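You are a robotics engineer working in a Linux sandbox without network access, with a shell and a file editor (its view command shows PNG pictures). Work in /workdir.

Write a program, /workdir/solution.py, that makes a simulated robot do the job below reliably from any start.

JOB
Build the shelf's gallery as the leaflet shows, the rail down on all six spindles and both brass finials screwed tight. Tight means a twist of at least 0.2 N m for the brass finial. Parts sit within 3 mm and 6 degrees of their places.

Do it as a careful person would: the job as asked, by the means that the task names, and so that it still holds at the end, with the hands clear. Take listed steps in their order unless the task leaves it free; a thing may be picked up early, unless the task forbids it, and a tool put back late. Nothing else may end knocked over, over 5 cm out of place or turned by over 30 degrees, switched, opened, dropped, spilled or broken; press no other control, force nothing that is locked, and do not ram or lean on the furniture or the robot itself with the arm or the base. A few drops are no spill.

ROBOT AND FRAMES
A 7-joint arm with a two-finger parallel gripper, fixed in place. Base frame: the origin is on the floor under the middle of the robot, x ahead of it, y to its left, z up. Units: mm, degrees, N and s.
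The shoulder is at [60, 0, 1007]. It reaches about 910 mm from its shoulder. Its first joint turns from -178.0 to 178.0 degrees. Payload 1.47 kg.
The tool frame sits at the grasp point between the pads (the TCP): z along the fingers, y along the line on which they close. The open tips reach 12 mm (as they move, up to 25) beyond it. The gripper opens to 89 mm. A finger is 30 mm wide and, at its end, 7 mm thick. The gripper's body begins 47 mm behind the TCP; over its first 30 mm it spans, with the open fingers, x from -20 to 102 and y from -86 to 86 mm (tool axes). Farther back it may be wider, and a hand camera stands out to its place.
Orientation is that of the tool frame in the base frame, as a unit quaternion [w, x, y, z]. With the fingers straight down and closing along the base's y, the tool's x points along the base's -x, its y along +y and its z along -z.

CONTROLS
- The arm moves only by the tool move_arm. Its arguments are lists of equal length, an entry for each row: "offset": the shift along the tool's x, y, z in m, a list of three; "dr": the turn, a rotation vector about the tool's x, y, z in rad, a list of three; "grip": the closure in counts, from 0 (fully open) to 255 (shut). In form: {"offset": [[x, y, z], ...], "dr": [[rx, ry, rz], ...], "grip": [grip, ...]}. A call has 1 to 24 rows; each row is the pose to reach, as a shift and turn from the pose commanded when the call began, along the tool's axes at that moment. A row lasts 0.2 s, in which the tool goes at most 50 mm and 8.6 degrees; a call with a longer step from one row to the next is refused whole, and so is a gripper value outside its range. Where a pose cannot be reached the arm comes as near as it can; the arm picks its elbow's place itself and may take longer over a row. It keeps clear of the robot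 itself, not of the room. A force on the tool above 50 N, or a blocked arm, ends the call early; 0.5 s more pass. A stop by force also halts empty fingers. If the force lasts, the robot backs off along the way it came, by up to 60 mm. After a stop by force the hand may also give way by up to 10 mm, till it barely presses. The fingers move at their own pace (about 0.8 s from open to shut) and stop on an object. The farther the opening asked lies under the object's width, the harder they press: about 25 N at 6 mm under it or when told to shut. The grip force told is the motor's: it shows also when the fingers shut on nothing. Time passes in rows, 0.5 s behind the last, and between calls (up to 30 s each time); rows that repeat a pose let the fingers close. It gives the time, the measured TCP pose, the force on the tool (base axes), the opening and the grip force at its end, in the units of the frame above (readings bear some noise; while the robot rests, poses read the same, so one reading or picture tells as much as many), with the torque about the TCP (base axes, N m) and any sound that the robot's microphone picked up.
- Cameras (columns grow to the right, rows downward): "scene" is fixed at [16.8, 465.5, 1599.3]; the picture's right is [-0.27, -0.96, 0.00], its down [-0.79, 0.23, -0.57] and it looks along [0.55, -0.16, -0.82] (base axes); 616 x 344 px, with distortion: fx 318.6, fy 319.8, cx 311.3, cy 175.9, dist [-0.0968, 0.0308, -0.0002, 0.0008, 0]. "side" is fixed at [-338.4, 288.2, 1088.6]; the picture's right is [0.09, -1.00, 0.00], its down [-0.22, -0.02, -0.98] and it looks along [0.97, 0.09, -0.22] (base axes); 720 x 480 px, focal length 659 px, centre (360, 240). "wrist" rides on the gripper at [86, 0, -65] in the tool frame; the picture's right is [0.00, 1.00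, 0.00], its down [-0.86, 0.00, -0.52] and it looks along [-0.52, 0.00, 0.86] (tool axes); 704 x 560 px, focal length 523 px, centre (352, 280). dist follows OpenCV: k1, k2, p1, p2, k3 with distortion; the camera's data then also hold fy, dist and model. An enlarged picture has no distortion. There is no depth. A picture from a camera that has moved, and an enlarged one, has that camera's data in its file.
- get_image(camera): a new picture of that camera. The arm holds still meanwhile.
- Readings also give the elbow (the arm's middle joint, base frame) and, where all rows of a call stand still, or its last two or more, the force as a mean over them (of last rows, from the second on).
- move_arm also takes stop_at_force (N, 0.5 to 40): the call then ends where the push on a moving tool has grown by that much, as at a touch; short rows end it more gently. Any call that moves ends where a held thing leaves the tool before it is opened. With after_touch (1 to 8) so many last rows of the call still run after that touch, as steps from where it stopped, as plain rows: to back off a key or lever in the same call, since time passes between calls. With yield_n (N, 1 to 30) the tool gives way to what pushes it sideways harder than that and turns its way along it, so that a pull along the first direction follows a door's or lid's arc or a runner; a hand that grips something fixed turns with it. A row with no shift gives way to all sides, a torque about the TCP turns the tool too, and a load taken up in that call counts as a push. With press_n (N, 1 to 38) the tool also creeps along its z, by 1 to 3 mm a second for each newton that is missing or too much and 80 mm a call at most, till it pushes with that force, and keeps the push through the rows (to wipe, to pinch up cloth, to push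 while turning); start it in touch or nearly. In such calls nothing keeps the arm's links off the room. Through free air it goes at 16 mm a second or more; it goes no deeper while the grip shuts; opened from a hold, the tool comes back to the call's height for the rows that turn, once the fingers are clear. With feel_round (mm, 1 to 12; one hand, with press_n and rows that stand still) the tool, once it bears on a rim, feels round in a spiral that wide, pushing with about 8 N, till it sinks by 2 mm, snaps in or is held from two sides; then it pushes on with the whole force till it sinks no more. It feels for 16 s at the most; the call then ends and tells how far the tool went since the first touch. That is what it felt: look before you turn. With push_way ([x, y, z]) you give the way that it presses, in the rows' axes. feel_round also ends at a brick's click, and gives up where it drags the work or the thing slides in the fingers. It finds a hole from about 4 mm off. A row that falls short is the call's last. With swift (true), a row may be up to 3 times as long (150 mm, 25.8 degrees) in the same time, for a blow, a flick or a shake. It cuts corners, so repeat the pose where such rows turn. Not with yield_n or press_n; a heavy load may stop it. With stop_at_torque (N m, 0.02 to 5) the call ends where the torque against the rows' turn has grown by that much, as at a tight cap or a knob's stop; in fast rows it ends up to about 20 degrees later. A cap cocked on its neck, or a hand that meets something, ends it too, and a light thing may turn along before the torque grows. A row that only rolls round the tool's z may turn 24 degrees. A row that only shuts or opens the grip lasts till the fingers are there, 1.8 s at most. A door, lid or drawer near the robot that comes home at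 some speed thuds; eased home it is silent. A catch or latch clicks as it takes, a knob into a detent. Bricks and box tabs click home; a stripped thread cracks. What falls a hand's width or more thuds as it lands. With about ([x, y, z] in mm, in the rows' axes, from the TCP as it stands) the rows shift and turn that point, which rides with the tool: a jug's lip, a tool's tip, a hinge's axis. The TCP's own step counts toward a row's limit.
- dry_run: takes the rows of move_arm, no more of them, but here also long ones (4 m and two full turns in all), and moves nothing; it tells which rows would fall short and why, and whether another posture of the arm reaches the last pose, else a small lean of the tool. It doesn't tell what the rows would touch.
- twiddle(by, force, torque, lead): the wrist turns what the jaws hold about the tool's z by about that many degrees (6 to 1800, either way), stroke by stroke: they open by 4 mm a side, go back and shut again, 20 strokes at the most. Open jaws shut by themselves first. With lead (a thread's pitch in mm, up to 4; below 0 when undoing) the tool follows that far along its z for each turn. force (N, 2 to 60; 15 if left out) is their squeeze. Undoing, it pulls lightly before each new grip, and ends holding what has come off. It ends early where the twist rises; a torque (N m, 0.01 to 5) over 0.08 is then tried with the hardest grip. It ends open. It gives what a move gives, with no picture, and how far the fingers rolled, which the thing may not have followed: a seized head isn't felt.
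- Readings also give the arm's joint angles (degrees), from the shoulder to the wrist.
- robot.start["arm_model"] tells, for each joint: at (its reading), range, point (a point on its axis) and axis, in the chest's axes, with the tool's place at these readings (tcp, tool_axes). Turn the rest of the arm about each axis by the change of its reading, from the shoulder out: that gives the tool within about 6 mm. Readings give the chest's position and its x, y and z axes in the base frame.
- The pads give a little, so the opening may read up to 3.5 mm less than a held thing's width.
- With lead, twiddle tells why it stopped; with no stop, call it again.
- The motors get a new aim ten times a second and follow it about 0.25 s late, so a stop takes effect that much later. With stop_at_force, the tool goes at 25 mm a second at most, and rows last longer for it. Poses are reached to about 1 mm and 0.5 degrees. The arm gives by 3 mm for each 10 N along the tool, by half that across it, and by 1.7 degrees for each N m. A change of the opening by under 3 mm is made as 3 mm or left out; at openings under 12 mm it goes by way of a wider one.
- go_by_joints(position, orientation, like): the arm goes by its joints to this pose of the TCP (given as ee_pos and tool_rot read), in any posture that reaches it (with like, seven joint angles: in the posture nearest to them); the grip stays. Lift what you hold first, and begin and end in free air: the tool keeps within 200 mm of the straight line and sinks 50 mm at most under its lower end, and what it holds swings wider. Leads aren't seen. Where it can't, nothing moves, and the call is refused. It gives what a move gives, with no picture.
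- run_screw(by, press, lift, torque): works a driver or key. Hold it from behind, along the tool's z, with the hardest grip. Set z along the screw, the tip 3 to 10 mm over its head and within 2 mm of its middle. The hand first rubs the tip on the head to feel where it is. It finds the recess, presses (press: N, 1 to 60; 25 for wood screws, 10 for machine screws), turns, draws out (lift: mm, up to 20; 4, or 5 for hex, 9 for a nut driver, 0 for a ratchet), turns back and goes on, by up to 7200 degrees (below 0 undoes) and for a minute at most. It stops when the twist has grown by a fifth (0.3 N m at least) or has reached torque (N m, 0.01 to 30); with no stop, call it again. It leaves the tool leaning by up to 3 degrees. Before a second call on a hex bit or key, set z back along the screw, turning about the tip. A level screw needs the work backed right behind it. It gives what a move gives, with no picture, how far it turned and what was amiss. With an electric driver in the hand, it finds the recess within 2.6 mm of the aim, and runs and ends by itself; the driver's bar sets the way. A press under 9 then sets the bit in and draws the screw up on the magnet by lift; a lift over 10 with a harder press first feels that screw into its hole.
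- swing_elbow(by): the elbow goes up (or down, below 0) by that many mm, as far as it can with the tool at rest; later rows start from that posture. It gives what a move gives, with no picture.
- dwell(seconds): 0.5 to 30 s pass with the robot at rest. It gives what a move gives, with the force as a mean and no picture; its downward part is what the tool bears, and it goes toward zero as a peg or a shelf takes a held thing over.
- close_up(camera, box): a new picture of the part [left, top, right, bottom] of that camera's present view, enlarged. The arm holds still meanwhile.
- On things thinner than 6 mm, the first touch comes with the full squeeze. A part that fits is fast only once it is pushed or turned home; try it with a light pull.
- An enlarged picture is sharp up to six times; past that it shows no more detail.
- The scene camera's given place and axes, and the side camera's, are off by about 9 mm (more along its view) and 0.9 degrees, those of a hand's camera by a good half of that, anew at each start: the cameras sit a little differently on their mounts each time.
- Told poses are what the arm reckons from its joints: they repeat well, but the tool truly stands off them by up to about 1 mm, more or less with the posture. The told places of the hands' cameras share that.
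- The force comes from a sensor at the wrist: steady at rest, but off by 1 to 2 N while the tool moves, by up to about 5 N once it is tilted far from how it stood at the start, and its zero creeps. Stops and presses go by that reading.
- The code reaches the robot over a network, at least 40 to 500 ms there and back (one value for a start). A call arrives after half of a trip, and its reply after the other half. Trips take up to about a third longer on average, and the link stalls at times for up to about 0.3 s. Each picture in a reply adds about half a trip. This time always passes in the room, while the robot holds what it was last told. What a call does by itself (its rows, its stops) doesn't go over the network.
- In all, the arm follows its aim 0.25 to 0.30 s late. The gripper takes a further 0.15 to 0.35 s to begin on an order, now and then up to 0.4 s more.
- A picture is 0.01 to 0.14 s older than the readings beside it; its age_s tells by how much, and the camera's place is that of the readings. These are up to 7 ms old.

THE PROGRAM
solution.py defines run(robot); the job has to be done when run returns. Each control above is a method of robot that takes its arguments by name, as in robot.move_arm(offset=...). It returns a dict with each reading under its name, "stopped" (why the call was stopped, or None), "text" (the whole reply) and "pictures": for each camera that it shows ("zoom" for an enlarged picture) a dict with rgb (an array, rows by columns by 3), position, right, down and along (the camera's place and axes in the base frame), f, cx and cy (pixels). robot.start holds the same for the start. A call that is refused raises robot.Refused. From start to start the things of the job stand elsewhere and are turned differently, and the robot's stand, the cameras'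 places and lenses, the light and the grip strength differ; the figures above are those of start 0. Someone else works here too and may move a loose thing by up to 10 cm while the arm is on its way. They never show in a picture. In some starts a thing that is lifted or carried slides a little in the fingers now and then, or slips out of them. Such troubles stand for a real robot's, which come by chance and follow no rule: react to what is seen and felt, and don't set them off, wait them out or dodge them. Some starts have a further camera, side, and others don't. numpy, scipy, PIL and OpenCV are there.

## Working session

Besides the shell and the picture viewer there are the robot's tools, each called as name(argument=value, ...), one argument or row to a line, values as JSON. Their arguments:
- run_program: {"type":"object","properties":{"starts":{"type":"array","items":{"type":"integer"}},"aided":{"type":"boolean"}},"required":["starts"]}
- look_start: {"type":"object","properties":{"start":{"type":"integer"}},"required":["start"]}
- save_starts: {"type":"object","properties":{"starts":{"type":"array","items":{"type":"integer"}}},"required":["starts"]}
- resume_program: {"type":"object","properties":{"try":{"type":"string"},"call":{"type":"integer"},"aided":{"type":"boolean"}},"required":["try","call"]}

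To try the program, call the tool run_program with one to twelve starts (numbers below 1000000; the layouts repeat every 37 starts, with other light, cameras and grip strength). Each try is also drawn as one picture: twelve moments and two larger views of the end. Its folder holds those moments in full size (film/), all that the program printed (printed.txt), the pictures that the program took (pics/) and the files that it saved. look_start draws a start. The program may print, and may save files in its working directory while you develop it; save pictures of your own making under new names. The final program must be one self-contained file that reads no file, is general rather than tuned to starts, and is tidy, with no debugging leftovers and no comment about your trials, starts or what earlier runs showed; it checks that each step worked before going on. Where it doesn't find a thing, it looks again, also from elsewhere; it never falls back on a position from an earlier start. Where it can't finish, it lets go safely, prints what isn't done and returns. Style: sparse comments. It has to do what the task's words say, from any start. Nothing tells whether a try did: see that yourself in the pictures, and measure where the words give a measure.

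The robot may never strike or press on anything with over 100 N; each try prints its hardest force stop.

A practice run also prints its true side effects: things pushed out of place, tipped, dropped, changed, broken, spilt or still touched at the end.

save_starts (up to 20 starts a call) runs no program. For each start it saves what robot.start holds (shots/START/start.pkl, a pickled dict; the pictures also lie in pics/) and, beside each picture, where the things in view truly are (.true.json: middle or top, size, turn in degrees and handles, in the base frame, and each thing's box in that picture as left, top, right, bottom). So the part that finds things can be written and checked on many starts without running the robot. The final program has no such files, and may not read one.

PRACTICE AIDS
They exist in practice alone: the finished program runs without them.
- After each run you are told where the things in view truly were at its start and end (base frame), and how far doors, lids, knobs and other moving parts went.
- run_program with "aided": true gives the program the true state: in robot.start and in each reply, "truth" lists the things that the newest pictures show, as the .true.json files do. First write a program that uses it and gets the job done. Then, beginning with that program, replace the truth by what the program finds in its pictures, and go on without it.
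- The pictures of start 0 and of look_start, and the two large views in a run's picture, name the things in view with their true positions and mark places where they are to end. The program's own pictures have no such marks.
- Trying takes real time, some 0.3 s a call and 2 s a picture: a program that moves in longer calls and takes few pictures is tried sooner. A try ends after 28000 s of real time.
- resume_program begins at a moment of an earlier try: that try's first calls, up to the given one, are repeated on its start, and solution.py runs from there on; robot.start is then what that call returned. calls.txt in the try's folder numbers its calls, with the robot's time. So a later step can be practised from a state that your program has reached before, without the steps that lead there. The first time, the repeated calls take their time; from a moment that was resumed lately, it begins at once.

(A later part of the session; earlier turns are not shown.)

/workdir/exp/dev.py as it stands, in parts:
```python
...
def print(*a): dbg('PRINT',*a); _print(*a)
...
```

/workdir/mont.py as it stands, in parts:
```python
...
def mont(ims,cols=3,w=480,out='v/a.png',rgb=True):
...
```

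run_program(
  starts=[1000,1001,1002,1003,1004,1005,1006,1007,1008,1009,1010,1011],
)

```text
start 1000: the program ran to its end; ended at 1251 s after 412 calls; force stops 0; side effects: none; picture: runs/057_start1000/film.png
truly, at the start (base frame, mm): pine shelf board middle [519.0, 396.0, 791.0], turned -49.0 degrees; white gallery spindle middle [237.0, 610.0, 787.0], turned -21.0 degrees; green gallery spindle middle [302.0, 585.0, 787.0], turned -21.0 degrees; white gallery spindle middle [258.0, 666.0, 787.0], turned -21.0 degrees; gallery post middle [332.0, 621.0, 777.0], turned -155.0 degrees; white gallery spindle middle [708.0, 82.0, 787.0], turned -35.0 degrees; green gallery spindle middle [766.0, 42.0, 787.0], turned -35.0 degrees; white gallery spindle middle [742.0, 131.0, 787.0], turned -35.0 degrees; gallery post middle [879.0, 146.0, 777.0], turned 20.0 degrees; gallery rail middle [394.0, 263.0, 763.0], turned -62.0 degrees; brass finial middle [107.0, 610.0, 752.0], turned 173.0 degrees; brass finial middle [785.0, 113.0, 761.0], turned 83.0 degrees; rail board middle [395.0, 245.0, 748.0], turned -48.0 degrees; baluster board middle [768.0, 107.0, 749.0], turned -35.0 degrees
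truly, at the end (base frame, mm): pine shelf board middle [517.0, 390.0, 791.0], turned -49.0 degrees; white gallery spindle middle [405.0, 465.0, 790.0], turned -25.0 degrees; green gallery spindle middle [440.0, 426.0, 790.0], turned -40.0 degrees; white gallery spindle middle [474.0, 387.0, 790.0], turned -55.0 degrees; gallery post middle [371.0, 505.0, 790.0], turned -157.0 degrees; white gallery spindle middle [576.0, 269.0, 790.0], turned -24.0 degrees; green gallery spindle middle [541.0, 308.0, 790.0], turned -10.0 degrees; white gallery spindle middle [508.0, 348.0, 790.0], turned -8.0 degrees; gallery post middle [610.0, 230.0, 790.0], turned 31.0 degrees; gallery rail middle [490.0, 368.0, 825.0], turned -49.0 degrees; brass finial middle [371.0, 505.0, 847.0], turned 46.0 degrees; brass finial middle [609.0, 230.0, 847.0], turned -77.0 degrees; shelf leaflet middle [705.0, 563.0, 873.0], turned -35.0 degrees; rail board middle [395.0, 245.0, 748.0], turned -48.0 degrees; spindle board middle [289.0, 649.0, 749.0], turned -21.0 degrees
looking again: the finial has moved
the gallery is built

start 1001: the program ran to its end; ended at 949 s after 361 calls; force stops 0; side effects: none; picture: runs/057_start1001/film.png
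truly, at the start (base frame, mm): pine shelf board middle [404.0, 399.0, 791.0], turned -44.0 degrees; white gallery spindle middle [14.0, 576.0, 787.0], turned -50.0 degrees; green gallery spindle middle [59.0, 522.0, 787.0], turned -50.0 degrees; white gallery spindle middle [60.0, 614.0, 787.0], turned -50.0 degrees; gallery post middle [243.0, 662.0, 768.0], turned -75.0 degrees; white gallery spindle middle [574.0, 155.0, 787.0], turned -77.0 degrees; green gallery spindle middle [589.0, 86.0, 787.0], turned -77.0 degrees; white gallery spindle middle [632.0, 168.0, 787.0], turned -77.0 degrees; gallery post middle [727.0, 168.0, 777.0], turned 115.0 degrees; gallery rail middle [285.0, 346.0, 763.0], turned 137.0 degrees; brass finial middle [163.0, 693.0, 752.0], turned 62.0 degrees; brass finial middle [412.0, 87.0, 752.0], turned 35.0 degrees; rail board middle [299.0, 317.0, 748.0], turned -46.0 degrees; spindle board middle [79.0, 584.0, 749.0], turned -50.0 degrees; shelf leaflet middle [564.0, 597.0, 873.0], turned -43.0 degrees
truly, at the end (base frame, mm): pine shelf board middle [403.0, 398.0, 791.0], turned -44.0 degrees; white gallery spindle middle [361.0, 391.0, 790.0], turned -93.0 degrees; green gallery spindle middle [323.0, 427.0, 790.0], turned -78.0 degrees; white gallery spindle middle [286.0, 463.0, 790.0], turned -63.0 degrees; gallery post middle [249.0, 499.0, 790.0], turned -97.0 degrees; white gallery spindle middle [473.0, 282.0, 790.0], turned -77.0 degrees; green gallery spindle middle [435.0, 319.0, 790.0], turned -47.0 degrees; white gallery spindle middle [398.0, 354.0, 790.0], turned -47.0 degrees; gallery post middle [510.0, 247.0, 790.0], turned 133.0 degrees; gallery rail middle [379.0, 373.0, 825.0], turned 136.0 degrees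; brass finial middle [248.0, 499.0, 847.0], turned 88.0 degrees; brass finial middle [510.0, 246.0, 847.0], turned 161.0 degrees; baluster board middle [635.0, 133.0, 749.0], turned -77.0 degrees; rail board middle [299.0, 316.0, 748.0], turned -46.0 degrees; shelf leaflet middle [564.0, 597.0, 873.0], turned -43.0 degrees
the gallery is built

start 1002: the program ran to its end; ended at 1066 s after 449 calls; force stops 0; side effects: none; picture: runs/057_start1002/film.png
truly, at the start (base frame, mm): pine shelf board middle [451.0, 250.0, 791.0], turned -44.0 degrees; white gallery spindle middle [163.0, 453.0, 787.0], turned -45.0 degrees; green gallery spindle middle [212.0, 403.0, 787.0], turned -45.0 degrees; white gallery spindle middle [205.0, 495.0, 787.0], turned -45.0 degrees; gallery post middle [189.0, 565.0, 768.0], turned 40.0 degrees; white gallery spindle middle [619.0, -39.0, 787.0], turned -37.0 degrees; green gallery spindle middle [674.0, -81.0, 787.0], turned -37.0 degrees; white gallery spindle middle [655.0, 9.0, 787.0], turned -37.0 degrees; gallery post middle [770.0, 106.0, 768.0], turned 129.0 degrees; gallery rail middle [361.0, 135.0, 763.0], turned -49.0 degrees; brass finial middle [266.0, 598.0, 752.0], turned 59.0 degrees; brass finial middle [730.0, 149.0, 752.0], turned 99.0 degrees; shelf leaflet middle [588.0, 533.0, 873.0], turned -60.0 degrees; spindle board middle [226.0, 467.0, 749.0], turned -45.0 degrees; rail board middle [361.0, 135.0, 748.0], turned -49.0 degrees
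truly, at the end (base frame, mm): pine shelf board middle [444.0, 251.0, 791.0], turned -44.0 degrees; white gallery spindle middle [326.0, 316.0, 790.0], turned -44.0 degrees; green gallery spindle middle [363.0, 279.0, 790.0], turned -74.0 degrees; white gallery spindle middle [401.0, 244.0, 790.0], turned -89.0 degrees; gallery post middle [288.0, 351.0, 790.0], turned 29.0 degrees; white gallery spindle middle [514.0, 136.0, 790.0], turned -22.0 degrees; green gallery spindle middle [477.0, 172.0, 790.0], turned -29.0 degrees; white gallery spindle middle [439.0, 208.0, 790.0], turned -7.0 degrees; gallery post middle [551.0, 100.0, 790.0], turned -171.0 degrees; gallery rail middle [421.0, 226.0, 825.0], turned 136.0 degrees; brass finial middle [288.0, 351.0, 847.0], turned -14.0 degrees; brass finial middle [552.0, 100.0, 847.0], turned -120.0 degrees; baluster board middle [680.0, -16.0, 749.0], turned -37.0 degrees; rail board middle [354.0, 136.0, 748.0], turned -51.0 degrees
looking again: the arm was stopped: the held thing left the tool; the commanded pose is now the measured one
looking again: the green spindle is not where it was
the gallery is built

start 1003: the program ran to its end; ended at 1222 s after 446 calls; force stops 0; side effects: none; picture: runs/057_start1003/film.png
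truly, at the start (base frame, mm): pine shelf board middle [549.0, 353.0, 791.0], turned -43.0 degrees; white gallery spindle middle [187.0, 532.0, 787.0], turned -51.0 degrees; green gallery spindle middle [232.0, 478.0, 787.0], turned -51.0 degrees; white gallery spindle middle [234.0, 570.0, 787.0], turned -51.0 degrees; gallery post middle [276.0, 397.0, 768.0], turned 49.0 degrees; white gallery spindle middle [691.0, -26.0, 787.0], turned -12.0 degrees; green gallery spindle middle [760.0, -40.0, 787.0], turned -12.0 degrees; white gallery spindle middle [704.0, 33.0, 787.0], turned -12.0 degrees; gallery post middle [792.0, 2.0, 777.0], turned -111.0 degrees; gallery rail middle [485.0, 257.0, 751.0], turned 132.0 degrees; brass finial middle [355.0, 660.0, 752.0], turned 22.0 degrees; brass finial middle [706.0, 127.0, 761.0], turned -120.0 degrees; rail board middle [438.0, 226.0, 748.0], turned -45.0 degrees; spindle board middle [252.0, 540.0, 749.0], turned -51.0 degrees
truly, at the end (base frame, mm): pine shelf board middle [547.0, 352.0, 791.0], turned -44.0 degrees; white gallery spindle middle [504.0, 346.0, 790.0], turned -95.0 degrees; green gallery spindle middle [466.0, 381.0, 790.0], turned -80.0 degrees; white gallery spindle middle [428.0, 417.0, 790.0], turned -50.0 degrees; gallery post middle [391.0, 452.0, 790.0], turned 34.0 degrees; white gallery spindle middle [542.0, 309.0, 790.0], turned 19.0 degrees; green gallery spindle middle [579.0, 274.0, 790.0], turned 18.0 degrees; white gallery spindle middle [617.0, 238.0, 790.0], turned 3.0 degrees; gallery post middle [655.0, 202.0, 790.0], turned -80.0 degrees; gallery rail middle [523.0, 328.0, 825.0], turned 136.0 degrees; brass finial middle [391.0, 453.0, 847.0], turned 170.0 degrees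; brass finial middle [654.0, 202.0, 847.0], turned -36.0 degrees; spindle board middle [252.0, 540.0, 749.0], turned -51.0 degrees; rail board middle [438.0, 226.0, 748.0], turned -45.0 degrees; shelf leaflet middle [782.0, 469.0, 873.0], turned -63.0 degrees
looking again: the finial has moved
the gallery is built

start 1004: the program ran to its end; ended at 1128 s after 394 calls; force stops 0; side effects: none; picture: runs/057_start1004/film.png
truly, at the start (base frame, mm): pine shelf board middle [470.0, 345.0, 791.0], turned -46.0 degrees; white gallery spindle middle [95.0, 512.0, 787.0], turned -54.0 degrees; green gallery spindle middle [136.0, 456.0, 787.0], turned -54.0 degrees; white gallery spindle middle [143.0, 548.0, 787.0], turned -54.0 degrees; gallery post middle [227.0, 583.0, 777.0], turned -143.0 degrees; white gallery spindle middle [603.0, 82.0, 787.0], turned -50.0 degrees; green gallery spindle middle [648.0, 28.0, 787.0], turned -50.0 degrees; white gallery spindle middle [648.0, 121.0, 787.0], turned -50.0 degrees; gallery post middle [839.0, 113.0, 768.0], turned 97.0 degrees; gallery rail middle [325.0, 254.0, 761.0], turned -62.0 degrees; brass finial middle [177.0, 653.0, 754.0], turned 137.0 degrees; brass finial middle [734.0, 127.0, 761.0], turned -118.0 degrees; rail board middle [372.0, 227.0, 748.0], turned -42.0 degrees; baluster board middle [667.0, 91.0, 749.0], turned -50.0 degrees; shelf leaflet middle [686.0, 442.0, 873.0], turned -40.0 degrees
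truly, at the end (base frame, mm): pine shelf board middle [471.0, 346.0, 791.0], turned -47.0 degrees; white gallery spindle middle [428.0, 341.0, 790.0], turned -99.0 degrees; green gallery spindle middle [392.0, 379.0, 790.0], turned -89.0 degrees; white gallery spindle middle [357.0, 417.0, 790.0], turned -57.0 degrees; gallery post middle [321.0, 455.0, 790.0], turned -155.0 degrees; white gallery spindle middle [533.0, 227.0, 790.0], turned -52.0 degrees; green gallery spindle middle [498.0, 265.0, 790.0], turned -20.0 degrees; white gallery spindle middle [463.0, 303.0, 790.0], turned -33.0 degrees; gallery post middle [569.0, 189.0, 790.0], turned 155.0 degrees; gallery rail middle [446.0, 322.0, 825.0], turned -47.0 degrees; brass finial middle [321.0, 455.0, 847.0], turned -138.0 degrees; brass finial middle [569.0, 189.0, 847.0], turned -132.0 degrees; shelf leaflet middle [686.0, 442.0, 873.0], turned -40.0 degrees; rail board middle [372.0, 227.0, 748.0], turned -42.0 degrees; spindle board middle [160.0, 516.0, 749.0], turned -54.0 degrees
the gallery is built

start 1005: the program ran to its end; ended at 1135 s after 434 calls; force stops 0; side effects: none; picture: runs/057_start1005/film.png
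truly, at the start (base frame, mm): pine shelf board middle [438.0, 384.0, 791.0], turned -40.0 degrees; white gallery spindle middle [95.0, 580.0, 787.0], turned -57.0 degrees; green gallery spindle middle [132.0, 521.0, 787.0], turned -57.0 degrees; white gallery spindle middle [145.0, 612.0, 787.0], turned -57.0 degrees; gallery post middle [182.0, 531.0, 777.0], turned -64.0 degrees; white gallery spindle middle [573.0, 120.0, 787.0], turned -42.0 degrees; green gallery spindle middle [625.0, 74.0, 787.0], turned -42.0 degrees; white gallery spindle middle [613.0, 165.0, 787.0], turned -42.0 degrees; gallery post middle [653.0, 106.0, 777.0], turned 121.0 degrees; gallery rail middle [394.0, 137.0, 760.0], turned -55.0 degrees; brass finial middle [141.0, 738.0, 752.0], turned -71.0 degrees; brass finial middle [775.0, 157.0, 752.0], turned 109.0 degrees; spindle board middle [160.0, 580.0, 749.0], turned -57.0 degrees; rail board middle [314.0, 275.0, 748.0], turned -50.0 degrees
truly, at the end (base frame, mm): pine shelf board middle [438.0, 376.0, 791.0], turned -41.0 degrees; white gallery spindle middle [396.0, 367.0, 790.0], turned -93.0 degrees; green gallery spindle middle [357.0, 401.0, 790.0], turned -84.0 degrees; white gallery spindle middle [318.0, 435.0, 790.0], turned -54.0 degrees; gallery post middle [279.0, 469.0, 790.0], turned -75.0 degrees; white gallery spindle middle [514.0, 264.0, 790.0], turned -38.0 degrees; green gallery spindle middle [474.0, 298.0, 790.0], turned -11.0 degrees; white gallery spindle middle [435.0, 333.0, 790.0], turned -8.0 degrees; gallery post middle [553.0, 230.0, 790.0], turned 131.0 degrees; gallery rail middle [416.0, 349.0, 825.0], turned -41.0 degrees; brass finial middle [278.0, 469.0, 847.0], turned 84.0 degrees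; brass finial middle [552.0, 230.0, 847.0], turned 96.0 degrees; baluster board middle [636.0, 138.0, 749.0], turned -42.0 degrees; rail board middle [314.0, 275.0, 748.0], turned -50.0 degrees; shelf leaflet middle [680.0, 534.0, 873.0], turned -58.0 degrees
looking again: the arm was stopped: stopped in row 6: the held thing left the tool; the commanded pose is now the measured one
the gallery is built

start 1006: the program ran to its end; ended at 1140 s after 397 calls; force stops 0; side effects: none; picture: runs/057_start1006/film.png
truly, at the start (base frame, mm): pine shelf board middle [463.0, 323.0, 791.0], turned 150.0 degrees; white gallery spindle middle [127.0, 488.0, 787.0], turned -45.0 degrees; green gallery spindle middle [177.0, 438.0, 787.0], turned -45.0 degrees; white gallery spindle middle [170.0, 530.0, 787.0], turned -45.0 degrees; gallery post middle [216.0, 647.0, 768.0], turned -44.0 degrees; white gallery spindle middle [538.0, 2.0, 787.0], turned -52.0 degrees; green gallery spindle middle [582.0, -53.0, 787.0], turned -52.0 degrees; white gallery spindle middle [586.0, 39.0, 787.0], turned -52.0 degrees; gallery post middle [714.0, 25.0, 777.0], turned 21.0 degrees; gallery rail middle [262.0, 259.0, 763.0], turned 133.0 degrees; brass finial middle [163.0, 653.0, 752.0], turned -58.0 degrees; brass finial middle [656.0, -63.0, 754.0], turned -57.0 degrees; rail board middle [331.0, 204.0, 748.0], turned -43.0 degrees; shelf leaflet middle [593.0, 534.0, 873.0], turned -44.0 degrees; baluster board middle [603.0, 9.0, 749.0], turned -52.0 degrees; spindle board middle [191.0, 502.0, 749.0], turned -45.0 degrees
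truly, at the end (base frame, mm): pine shelf board middle [461.0, 322.0, 791.0], turned 150.0 degrees; white gallery spindle middle [456.0, 365.0, 790.0], turned -75.0 degrees; green gallery spindle middle [411.0, 390.0, 790.0], turned -75.0 degrees; white gallery spindle middle [366.0, 416.0, 790.0], turned -90.0 degrees; gallery post middle [320.0, 442.0, 790.0], turned -53.0 degrees; white gallery spindle middle [501.0, 339.0, 790.0], turned -17.0 degrees; green gallery spindle middle [547.0, 314.0, 790.0], turned -20.0 degrees; white gallery spindle middle [592.0, 288.0, 790.0], turned -21.0 degrees; gallery post middle [637.0, 262.0, 790.0], turned 54.0 degrees; gallery rail middle [479.0, 352.0, 825.0], turned 150.0 degrees; brass finial middle [320.0, 442.0, 847.0], turned 18.0 degrees; brass finial middle [637.0, 262.0, 847.0], turned 29.0 degrees; spindle board middle [191.0, 502.0, 749.0], turned -45.0 degrees; shelf leaflet middle [593.0, 534.0, 873.0], turned -44.0 degrees; rail board middle [331.0, 204.0, 748.0], turned -43.0 degrees
the gallery is built

start 1007: the program ran to its end; ended at 1138 s after 409 calls; force stops 0; side effects: none; picture: runs/057_start1007/film.png
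truly, at the start (base frame, mm): pine shelf board middle [519.0, 454.0, 791.0], turned -48.0 degrees; white gallery spindle middle [198.0, 629.0, 787.0], turned -45.0 degrees; green gallery spindle middle [247.0, 580.0, 787.0], turned -45.0 degrees; white gallery spindle middle [240.0, 672.0, 787.0], turned -45.0 degrees; gallery post middle [117.0, 598.0, 751.0], turned 135.0 degrees; white gallery spindle middle [630.0, 162.0, 787.0], turned -64.0 degrees; green gallery spindle middle [660.0, 99.0, 787.0], turned -64.0 degrees; white gallery spindle middle [684.0, 188.0, 787.0], turned -64.0 degrees; gallery post middle [787.0, 123.0, 777.0], turned -163.0 degrees; gallery rail middle [384.0, 319.0, 763.0], turned -49.0 degrees; brass finial middle [196.0, 709.0, 752.0], turned -134.0 degrees; brass finial middle [615.0, 246.0, 752.0], turned -105.0 degrees; rail board middle [384.0, 319.0, 748.0], turned -49.0 degrees; baluster board middle [694.0, 155.0, 749.0], turned -64.0 degrees
truly, at the end (base frame, mm): pine shelf board middle [517.0, 452.0, 791.0], turned -48.0 degrees; white gallery spindle middle [474.0, 448.0, 790.0], turned -100.0 degrees; green gallery spindle middle [439.0, 487.0, 790.0], turned -63.0 degrees; white gallery spindle middle [404.0, 525.0, 790.0], turned -62.0 degrees; gallery post middle [368.0, 563.0, 790.0], turned -85.0 degrees; white gallery spindle middle [579.0, 333.0, 790.0], turned -66.0 degrees; green gallery spindle middle [544.0, 371.0, 790.0], turned -36.0 degrees; white gallery spindle middle [509.0, 410.0, 790.0], turned -35.0 degrees; gallery post middle [614.0, 294.0, 790.0], turned -151.0 degrees; gallery rail middle [491.0, 429.0, 825.0], turned -48.0 degrees; brass finial middle [368.0, 563.0, 847.0], turned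 99.0 degrees; brass finial middle [613.0, 294.0, 847.0], turned 134.0 degrees; spindle board middle [256.0, 645.0, 749.0], turned -47.0 degrees; rail board middle [384.0, 319.0, 748.0], turned -49.0 degrees
the gallery is built

start 1008: the program ran to its end; ended at 1158 s after 389 calls; force stops 0; side effects: none; picture: runs/057_start1008/film.png
truly, at the start (base frame, mm): pine shelf board middle [456.0, 241.0, 791.0], turned -43.0 degrees; white gallery spindle middle [171.0, 519.0, 787.0], turned -68.0 degrees; green gallery spindle middle [197.0, 455.0, 787.0], turned -68.0 degrees; white gallery spindle middle [227.0, 542.0, 787.0], turned -68.0 degrees; gallery post middle [174.0, 341.0, 768.0], turned 123.0 degrees; white gallery spindle middle [613.0, -17.0, 787.0], turned -37.0 degrees; green gallery spindle middle [669.0, -60.0, 787.0], turned -37.0 degrees; white gallery spindle middle [649.0, 31.0, 787.0], turned -37.0 degrees; gallery post middle [747.0, 68.0, 777.0], turned 114.0 degrees; gallery rail middle [340.0, 144.0, 763.0], turned -44.0 degrees; brass finial middle [110.0, 492.0, 752.0], turned -180.0 degrees; brass finial middle [541.0, -38.0, 752.0], turned 44.0 degrees; baluster board middle [674.0, 5.0, 749.0], turned -37.0 degrees; rail board middle [340.0, 144.0, 748.0], turned -44.0 degrees
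truly, at the end (base frame, mm): pine shelf board middle [450.0, 245.0, 791.0], turned -44.0 degrees; white gallery spindle middle [407.0, 238.0, 790.0], turned -104.0 degrees; green gallery spindle middle [370.0, 274.0, 790.0], turned -88.0 degrees; white gallery spindle middle [333.0, 311.0, 790.0], turned -66.0 degrees; gallery post middle [295.0, 347.0, 790.0], turned 111.0 degrees; white gallery spindle middle [520.0, 129.0, 790.0], turned -24.0 degrees; green gallery spindle middle [482.0, 165.0, 790.0], turned -24.0 degrees; white gallery spindle middle [444.0, 202.0, 790.0], turned -11.0 degrees; gallery post middle [556.0, 93.0, 790.0], turned 113.0 degrees; gallery rail middle [426.0, 219.0, 825.0], turned -44.0 degrees; brass finial middle [295.0, 346.0, 847.0], turned 26.0 degrees; brass finial middle [556.0, 93.0, 847.0], turned 100.0 degrees; baluster board middle [674.0, 6.0, 749.0], turned -37.0 degrees; rail board middle [340.0, 144.0, 748.0], turned -44.0 degrees; shelf leaflet middle [676.0, 456.0, 873.0], turned -37.0 degrees
the gallery is built

start 1009: the program ran to its end; ended at 1146 s after 420 calls; force stops 0; side effects: none; picture: runs/057_start1009/film.png
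truly, at the start (base frame, mm): pine shelf board middle [409.0, 408.0, 791.0], turned -37.0 degrees; white gallery spindle middle [105.0, 651.0, 787.0], turned -36.0 degrees; green gallery spindle middle [162.0, 610.0, 787.0], turned -36.0 degrees; white gallery spindle middle [140.0, 699.0, 787.0], turned -36.0 degrees; gallery post middle [49.0, 583.0, 768.0], turned -144.0 degrees; white gallery spindle middle [576.0, 160.0, 787.0], turned -44.0 degrees; green gallery spindle middle [627.0, 111.0, 787.0], turned -44.0 degrees; white gallery spindle middle [618.0, 203.0, 787.0], turned -44.0 degrees; gallery post middle [590.0, 18.0, 768.0], turned -161.0 degrees; gallery rail middle [170.0, 348.0, 751.0], turned 129.0 degrees; brass finial middle [211.0, 617.0, 761.0], turned -98.0 degrees; brass finial middle [530.0, 39.0, 752.0], turned 23.0 degrees; rail board middle [300.0, 286.0, 748.0], turned -45.0 degrees; baluster board middle [640.0, 175.0, 749.0], turned -44.0 degrees; shelf leaflet middle [646.0, 545.0, 873.0], turned -60.0 degrees
truly, at the end (base frame, mm): pine shelf board middle [406.0, 401.0, 791.0], turned -38.0 degrees; white gallery spindle middle [281.0, 453.0, 790.0], turned -44.0 degrees; green gallery spindle middle [323.0, 421.0, 790.0], turned -58.0 degrees; white gallery spindle middle [364.0, 389.0, 790.0], turned -74.0 degrees; gallery post middle [240.0, 484.0, 790.0], turned -167.0 degrees; white gallery spindle middle [487.0, 293.0, 790.0], turned -37.0 degrees; green gallery spindle middle [447.0, 326.0, 790.0], turned -22.0 degrees; white gallery spindle middle [405.0, 357.0, 790.0], turned -7.0 degrees; gallery post middle [528.0, 261.0, 790.0], turned -136.0 degrees; gallery rail middle [384.0, 374.0, 825.0], turned 142.0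 degrees; brass finial middle [240.0, 485.0, 847.0], turned -41.0 degrees; brass finial middle [528.0, 262.0, 847.0], turned -70.0 degrees; spindle board middle [166.0, 675.0, 749.0], turned -36.0 degrees; rail board middle [299.0, 286.0, 748.0], turned -45.0 degrees
the gallery is built

start 1010: the program ran to its end; ended at 1261 s after 392 calls; force stops 0; side effects: none; picture: runs/057_start1010/film.png
truly, at the start (base frame, mm): pine shelf board middle [477.0, 398.0, 791.0], turned 137.0 degrees; white gallery spindle middle [150.0, 637.0, 787.0], turned -51.0 degrees; green gallery spindle middle [194.0, 583.0, 787.0], turned -51.0 degrees; white gallery spindle middle [196.0, 675.0, 787.0], turned -51.0 degrees; gallery post middle [268.0, 662.0, 777.0], turned 121.0 degrees; white gallery spindle middle [653.0, 135.0, 787.0], turned -39.0 degrees; green gallery spindle middle [708.0, 91.0, 787.0], turned -39.0 degrees; white gallery spindle middle [691.0, 181.0, 787.0], turned -39.0 degrees; gallery post middle [771.0, 129.0, 777.0], turned 133.0 degrees; gallery rail middle [253.0, 365.0, 763.0], turned 130.0 degrees; brass finial middle [105.0, 546.0, 752.0], turned -150.0 degrees; brass finial middle [740.0, 306.0, 752.0], turned -60.0 degrees; spindle board middle [215.0, 644.0, 749.0], turned -51.0 degrees; rail board middle [353.0, 313.0, 748.0], turned -37.0 degrees
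truly, at the end (base frame, mm): pine shelf board middle [474.0, 399.0, 791.0], turned 134.0 degrees; white gallery spindle middle [481.0, 442.0, 790.0], turned -91.0 degrees; green gallery spindle middle [445.0, 479.0, 790.0], turned -82.0 degrees; white gallery spindle middle [408.0, 517.0, 790.0], turned -67.0 degrees; gallery post middle [371.0, 554.0, 790.0], turned 105.0 degrees; white gallery spindle middle [517.0, 405.0, 790.0], turned -9.0 degrees; green gallery spindle middle [553.0, 367.0, 790.0], turned -22.0 degrees; white gallery spindle middle [590.0, 330.0, 790.0], turned -17.0 degrees; gallery post middle [626.0, 293.0, 790.0], turned 142.0 degrees; gallery rail middle [499.0, 424.0, 825.0], turned 134.0 degrees; brass finial middle [372.0, 554.0, 847.0], turned -72.0 degrees; brass finial middle [625.0, 293.0, 847.0], turned -119.0 degrees; shelf leaflet middle [587.0, 676.0, 873.0], turned -28.0 degrees; spindle board middle [215.0, 644.0, 749.0], turned -51.0 degrees; rail board middle [353.0, 313.0, 748.0], turned -37.0 degrees
the gallery is built

start 1011: the program ran to its end; ended at 1154 s after 426 calls; force stops 0; side effects: none; picture: runs/057_start1011/film.png
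truly, at the start (base frame, mm): pine shelf board middle [530.0, 322.0, 791.0], turned -46.0 degrees; white gallery spindle middle [198.0, 488.0, 787.0], turned -45.0 degrees; green gallery spindle middle [247.0, 439.0, 787.0], turned -45.0 degrees; white gallery spindle middle [240.0, 530.0, 787.0], turned -45.0 degrees; gallery post middle [217.0, 615.0, 751.0], turned -135.0 degrees; white gallery spindle middle [654.0, 31.0, 787.0], turned -43.0 degrees; green gallery spindle middle [705.0, -17.0, 787.0], turned -43.0 degrees; white gallery spindle middle [695.0, 74.0, 787.0], turned -43.0 degrees; gallery post middle [592.0, 51.0, 768.0], turned 154.0 degrees; gallery rail middle [378.0, 150.0, 751.0], turned 136.0 degrees; brass finial middle [357.0, 604.0, 752.0], turned -7.0 degrees; brass finial middle [856.0, 45.0, 752.0], turned -58.0 degrees; spindle board middle [261.0, 502.0, 749.0], turned -45.0 degrees; rail board middle [445.0, 169.0, 748.0], turned -41.0 degrees; shelf leaflet middle [774.0, 439.0, 873.0], turned -41.0 degrees
truly, at the end (base frame, mm): pine shelf board middle [529.0, 320.0, 791.0], turned -47.0 degrees; white gallery spindle middle [485.0, 316.0, 790.0], turned -77.0 degrees; green gallery spindle middle [450.0, 354.0, 790.0], turned -62.0 degrees; white gallery spindle middle [414.0, 392.0, 790.0], turned -47.0 degrees; gallery post middle [379.0, 429.0, 790.0], turned 156.0 degrees; white gallery spindle middle [521.0, 277.0, 790.0], turned -17.0 degrees; green gallery spindle middle [556.0, 239.0, 790.0], turned -16.0 degrees; white gallery spindle middle [591.0, 201.0, 790.0], turned -31.0 degrees; gallery post middle [627.0, 163.0, 790.0], turned 170.0 degrees; gallery rail middle [503.0, 296.0, 825.0], turned 133.0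 degrees; brass finial middle [379.0, 430.0, 847.0], turned -174.0 degrees; brass finial middle [626.0, 163.0, 847.0], turned -110.0 degrees; spindle board middle [261.0, 502.0, 749.0], turned -45.0 degrees; rail board middle [445.0, 169.0, 748.0], turned -41.0 degrees; shelf leaflet middle [774.0, 439.0, 873.0], turned -41.0 degrees
the gallery is built
```

```bash
cd /workdir; ls runs/057_start1000 runs/057_start1000/film; ls runs/057_start1000/pics | head -5; ls runs/057_start1000/pics | wc -l; grep -n twiddle runs/057_start1000/calls.txt | cut -c1-400; cat runs/057_start1000/printed.txt
```

```text
runs/057_start1000:
calls.txt
film
film.png
pics
printed.txt
solution.py

runs/057_start1000/film:
00_0s.png
01_38s.png
02_90s.png
03_113s.png
04_163s.png
05_235s.png
06_327s.png
07_451s.png
08_668s.png
09_872s.png
10_1070s.png
11_1251s.png
000_scene.json
000_scene.png
000_side.json
000_side.png
000_wrist.json
230
328:328 668.2 s twiddle
329:329 730.6 s twiddle
330:330 793.2 s twiddle
331:331 871.9 s twiddle
403:403 1070.5 s twiddle
404:404 1131.3 s twiddle
405:405 1193.1 s twiddle
406:406 1242.8 s twiddle
looking again: the finial has moved
the gallery is built
```

View /workdir/runs/057_start1002/film.png

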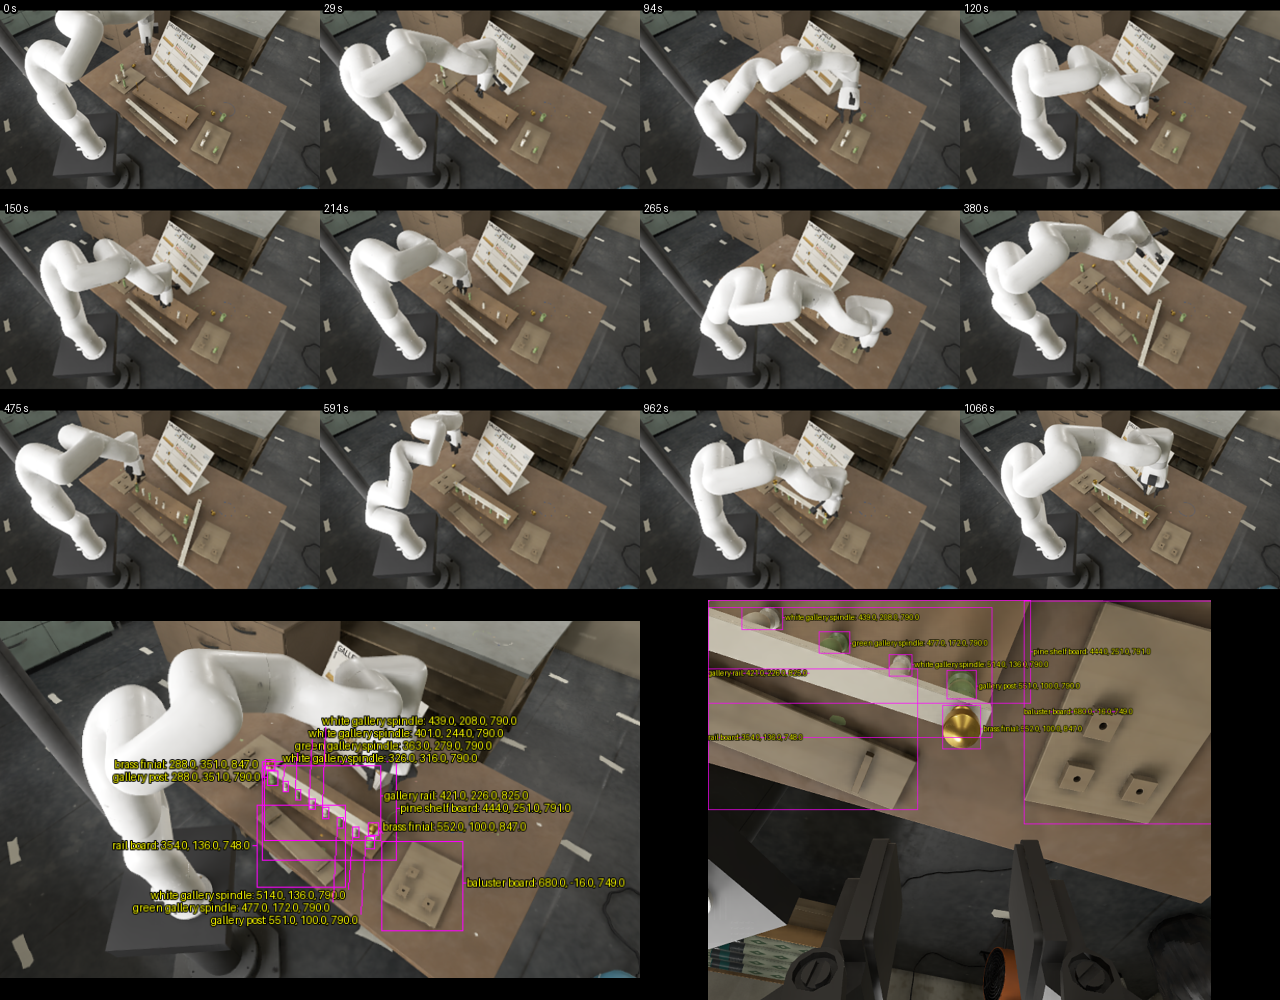

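```bash
cd /workdir && awk '$2>290 && $2<400' runs/057_start1002/calls.txt | cut -c1-150; ls runs/057_start1002/pics | grep png | sed -n 55,100p | tr '\n' ' '; cat runs/057_start1002/pics/060_*.json | head -30; cat mont.py
```

```text
180 292.8 s go_by_joints
181 292.9 s get_image
182 294.7 s go_by_joints
183 294.8 s get_image
184 297.1 s go_by_joints
185 297.2 s get_image
186 298.7 s go_by_joints
187 298.8 s get_image
188 322.2 s go_by_joints
189 323.8 s go_by_joints
190 323.9 s get_image
191 326.1 s go_by_joints
192 326.1 s get_image
193 330.2 s move_arm
194 332.9 s go_by_joints
195 333.8 s go_by_joints
196 333.9 s get_image
197 334.7 s move_arm
198 338.4 s move_arm
199 340.6 s move_arm
200 342.5 s move_arm
201 344.4 s go_by_joints
202 347.2 s go_by_joints
203 348.2 s go_by_joints
204 349.0 s move_arm
205 350.9 s move_arm
206 352.9 s move_arm
207 354.6 s move_arm
208 355.8 s go_by_joints
209 355.9 s get_image
210 357.0 s go_by_joints
211 359.3 s go_by_joints
212 360.2 s go_by_joints
213 360.3 s get_image
214 365.7 s move_arm
215 368.4 s go_by_joints
216 368.5 s get_image
217 370.5 s go_by_joints
218 370.6 s get_image
219 372.1 s go_by_joints
220 372.1 s get_image
221 373.4 s go_by_joints
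222 373.4 s get_image
223 375.0 s go_by_joints
224 375.0 s get_image
225 376.4 s go_by_joints
226 377.5 s dwell
227 377.5 s get_image
228 379.5 s go_by_joints
229 379.6 s get_image
230 381.1 s go_by_joints
231 381.1 s get_image
232 382.8 s go_by_joints
233 382.8 s get_image
206_wrist.png 208_wrist.png 210_wrist.png 212_wrist.png 215_wrist.png 217_wrist.png 221_wrist.png 223_wrist.png 227_wrist.png 241_wrist.png 246_wrist.png 249_wrist.png 251_wrist.png 253_wrist.png 255_wrist.png 257_wrist.png 260_wrist.png 263_wrist.png 265_wrist.png 267_wrist.png 271_wrist.png 274_wrist.png 278_wrist.png 285_wrist.png 291_wrist.png 293_wrist.png 295_wrist.png 300_wrist.png 306_wrist.png 314_wrist.png 317_wrist.png 321_wrist.png 326_wrist.png 335_wrist.png 341_wrist.png 344_wrist.png 346_wrist.png 348_wrist.png 351_wrist.png 353_wrist.png 355_wrist.png 357_wrist.png 359_wrist.png 361_wrist.png 365_wrist.png 374_wrist.png import sys,cv2,numpy as np,pickle
def mont(ims,cols=3,w=480,out='v/a.png',rgb=True):
    h=int(w*560/704)
    t=[]
    for im in ims:
        s=min(w/im.shape[1],h/im.shape[0]); r=cv2.resize(im,None,fx=s,fy=s,interpolation=cv2.INTER_AREA if s<1 else cv2.INTER_LINEAR)
        c=np.zeros((h,w,3),np.uint8); c[:r.shape[0],:r.shape[1]]=r[:h,:w]; t.append(c)
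    while len(t)%cols: t.append(np.zeros_like(t[0]))
    g=np.vstack([np.hstack(t[i:i+cols]) for i in range(0,len(t),cols)])
    cv2.imwrite(out,g[:,:,::-1] if rgb else g)
if __name__=='__main__':
    cols=int(sys.argv[1]); w=int(sys.argv[2])
    mont([cv2.imread(f) for f in sys.argv[3:]],cols,w,rgb=False)cat: 'runs/057_start1002/pics/060_*.json': No such file or directory
```

```bash
cd /workdir && P=runs/057_start1002/pics; ls $P | grep png | sed -n 45,62p | tr '\n' ' '; python3 mont.py 3 480 $P/196_wrist.png $P/209_wrist.png $P/213_wrist.png $P/216_wrist.png $P/218_wrist.png $P/220_wrist.png 2>&1 | tail -1; ls $P | sed -n 85,125p | grep png | tr '\n' ' '
```

```text
157_wrist.png 162_wrist.png 171_wrist.png 177_wrist.png 180_wrist.png 183_wrist.png 189_wrist.png 200_wrist.png 202_wrist.png 204_wrist.png 206_wrist.png 208_wrist.png 210_wrist.png 212_wrist.png 215_wrist.png 217_wrist.png 221_wrist.png 223_wrist.png AttributeError: 'NoneType' object has no attribute 'shape'
153_wrist.png 155_wrist.png 157_wrist.png 162_wrist.png 171_wrist.png 177_wrist.png 180_wrist.png 183_wrist.png 189_wrist.png 200_wrist.png 202_wrist.png 204_wrist.png 206_wrist.png 208_wrist.png 210_wrist.png 212_wrist.png 215_wrist.png 217_wrist.png 221_wrist.png 223_wrist.png 
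```

```bash
cd /workdir && cat > exp/fp.py <<'E'
# python3 exp/fp.py RUNDIR call call ... -> montage of the pictures of those get_image calls
import sys,glob,os,cv2
sys.path.insert(0,'.')
from mont import mont
d='runs/'+sys.argv[1]
calls=[l.split() for l in open(d+'/calls.txt') if l[0].isdigit()]
shots=[int(c[0]) for c in calls if c[3] in('get_image','close_up')]
pics=[p for p in sorted(glob.glob(d+'/pics/*.png')) if not os.path.basename(p).startswith('000')]
print(len(shots),len(pics))
m=dict(zip(shots,pics))
want=[int(a) for a in sys.argv[2:]]
print([os.path.basename(m[w]) for w in want])
mont([cv2.imread(m[w]) for w in want],3,480,rgb=False)
E
python3 exp/fp.py 057_start1002 196 209 213 216 218 220; head -3 runs/057_start1002/calls.txt
```

```text
121 121
['227_wrist.png', '241_wrist.png', '246_wrist.png', '249_wrist.png', '251_wrist.png', '253_wrist.png']
1 0.8 s go_by_joints
2 4.1 s go_by_joints
3 4.2 s get_image
```

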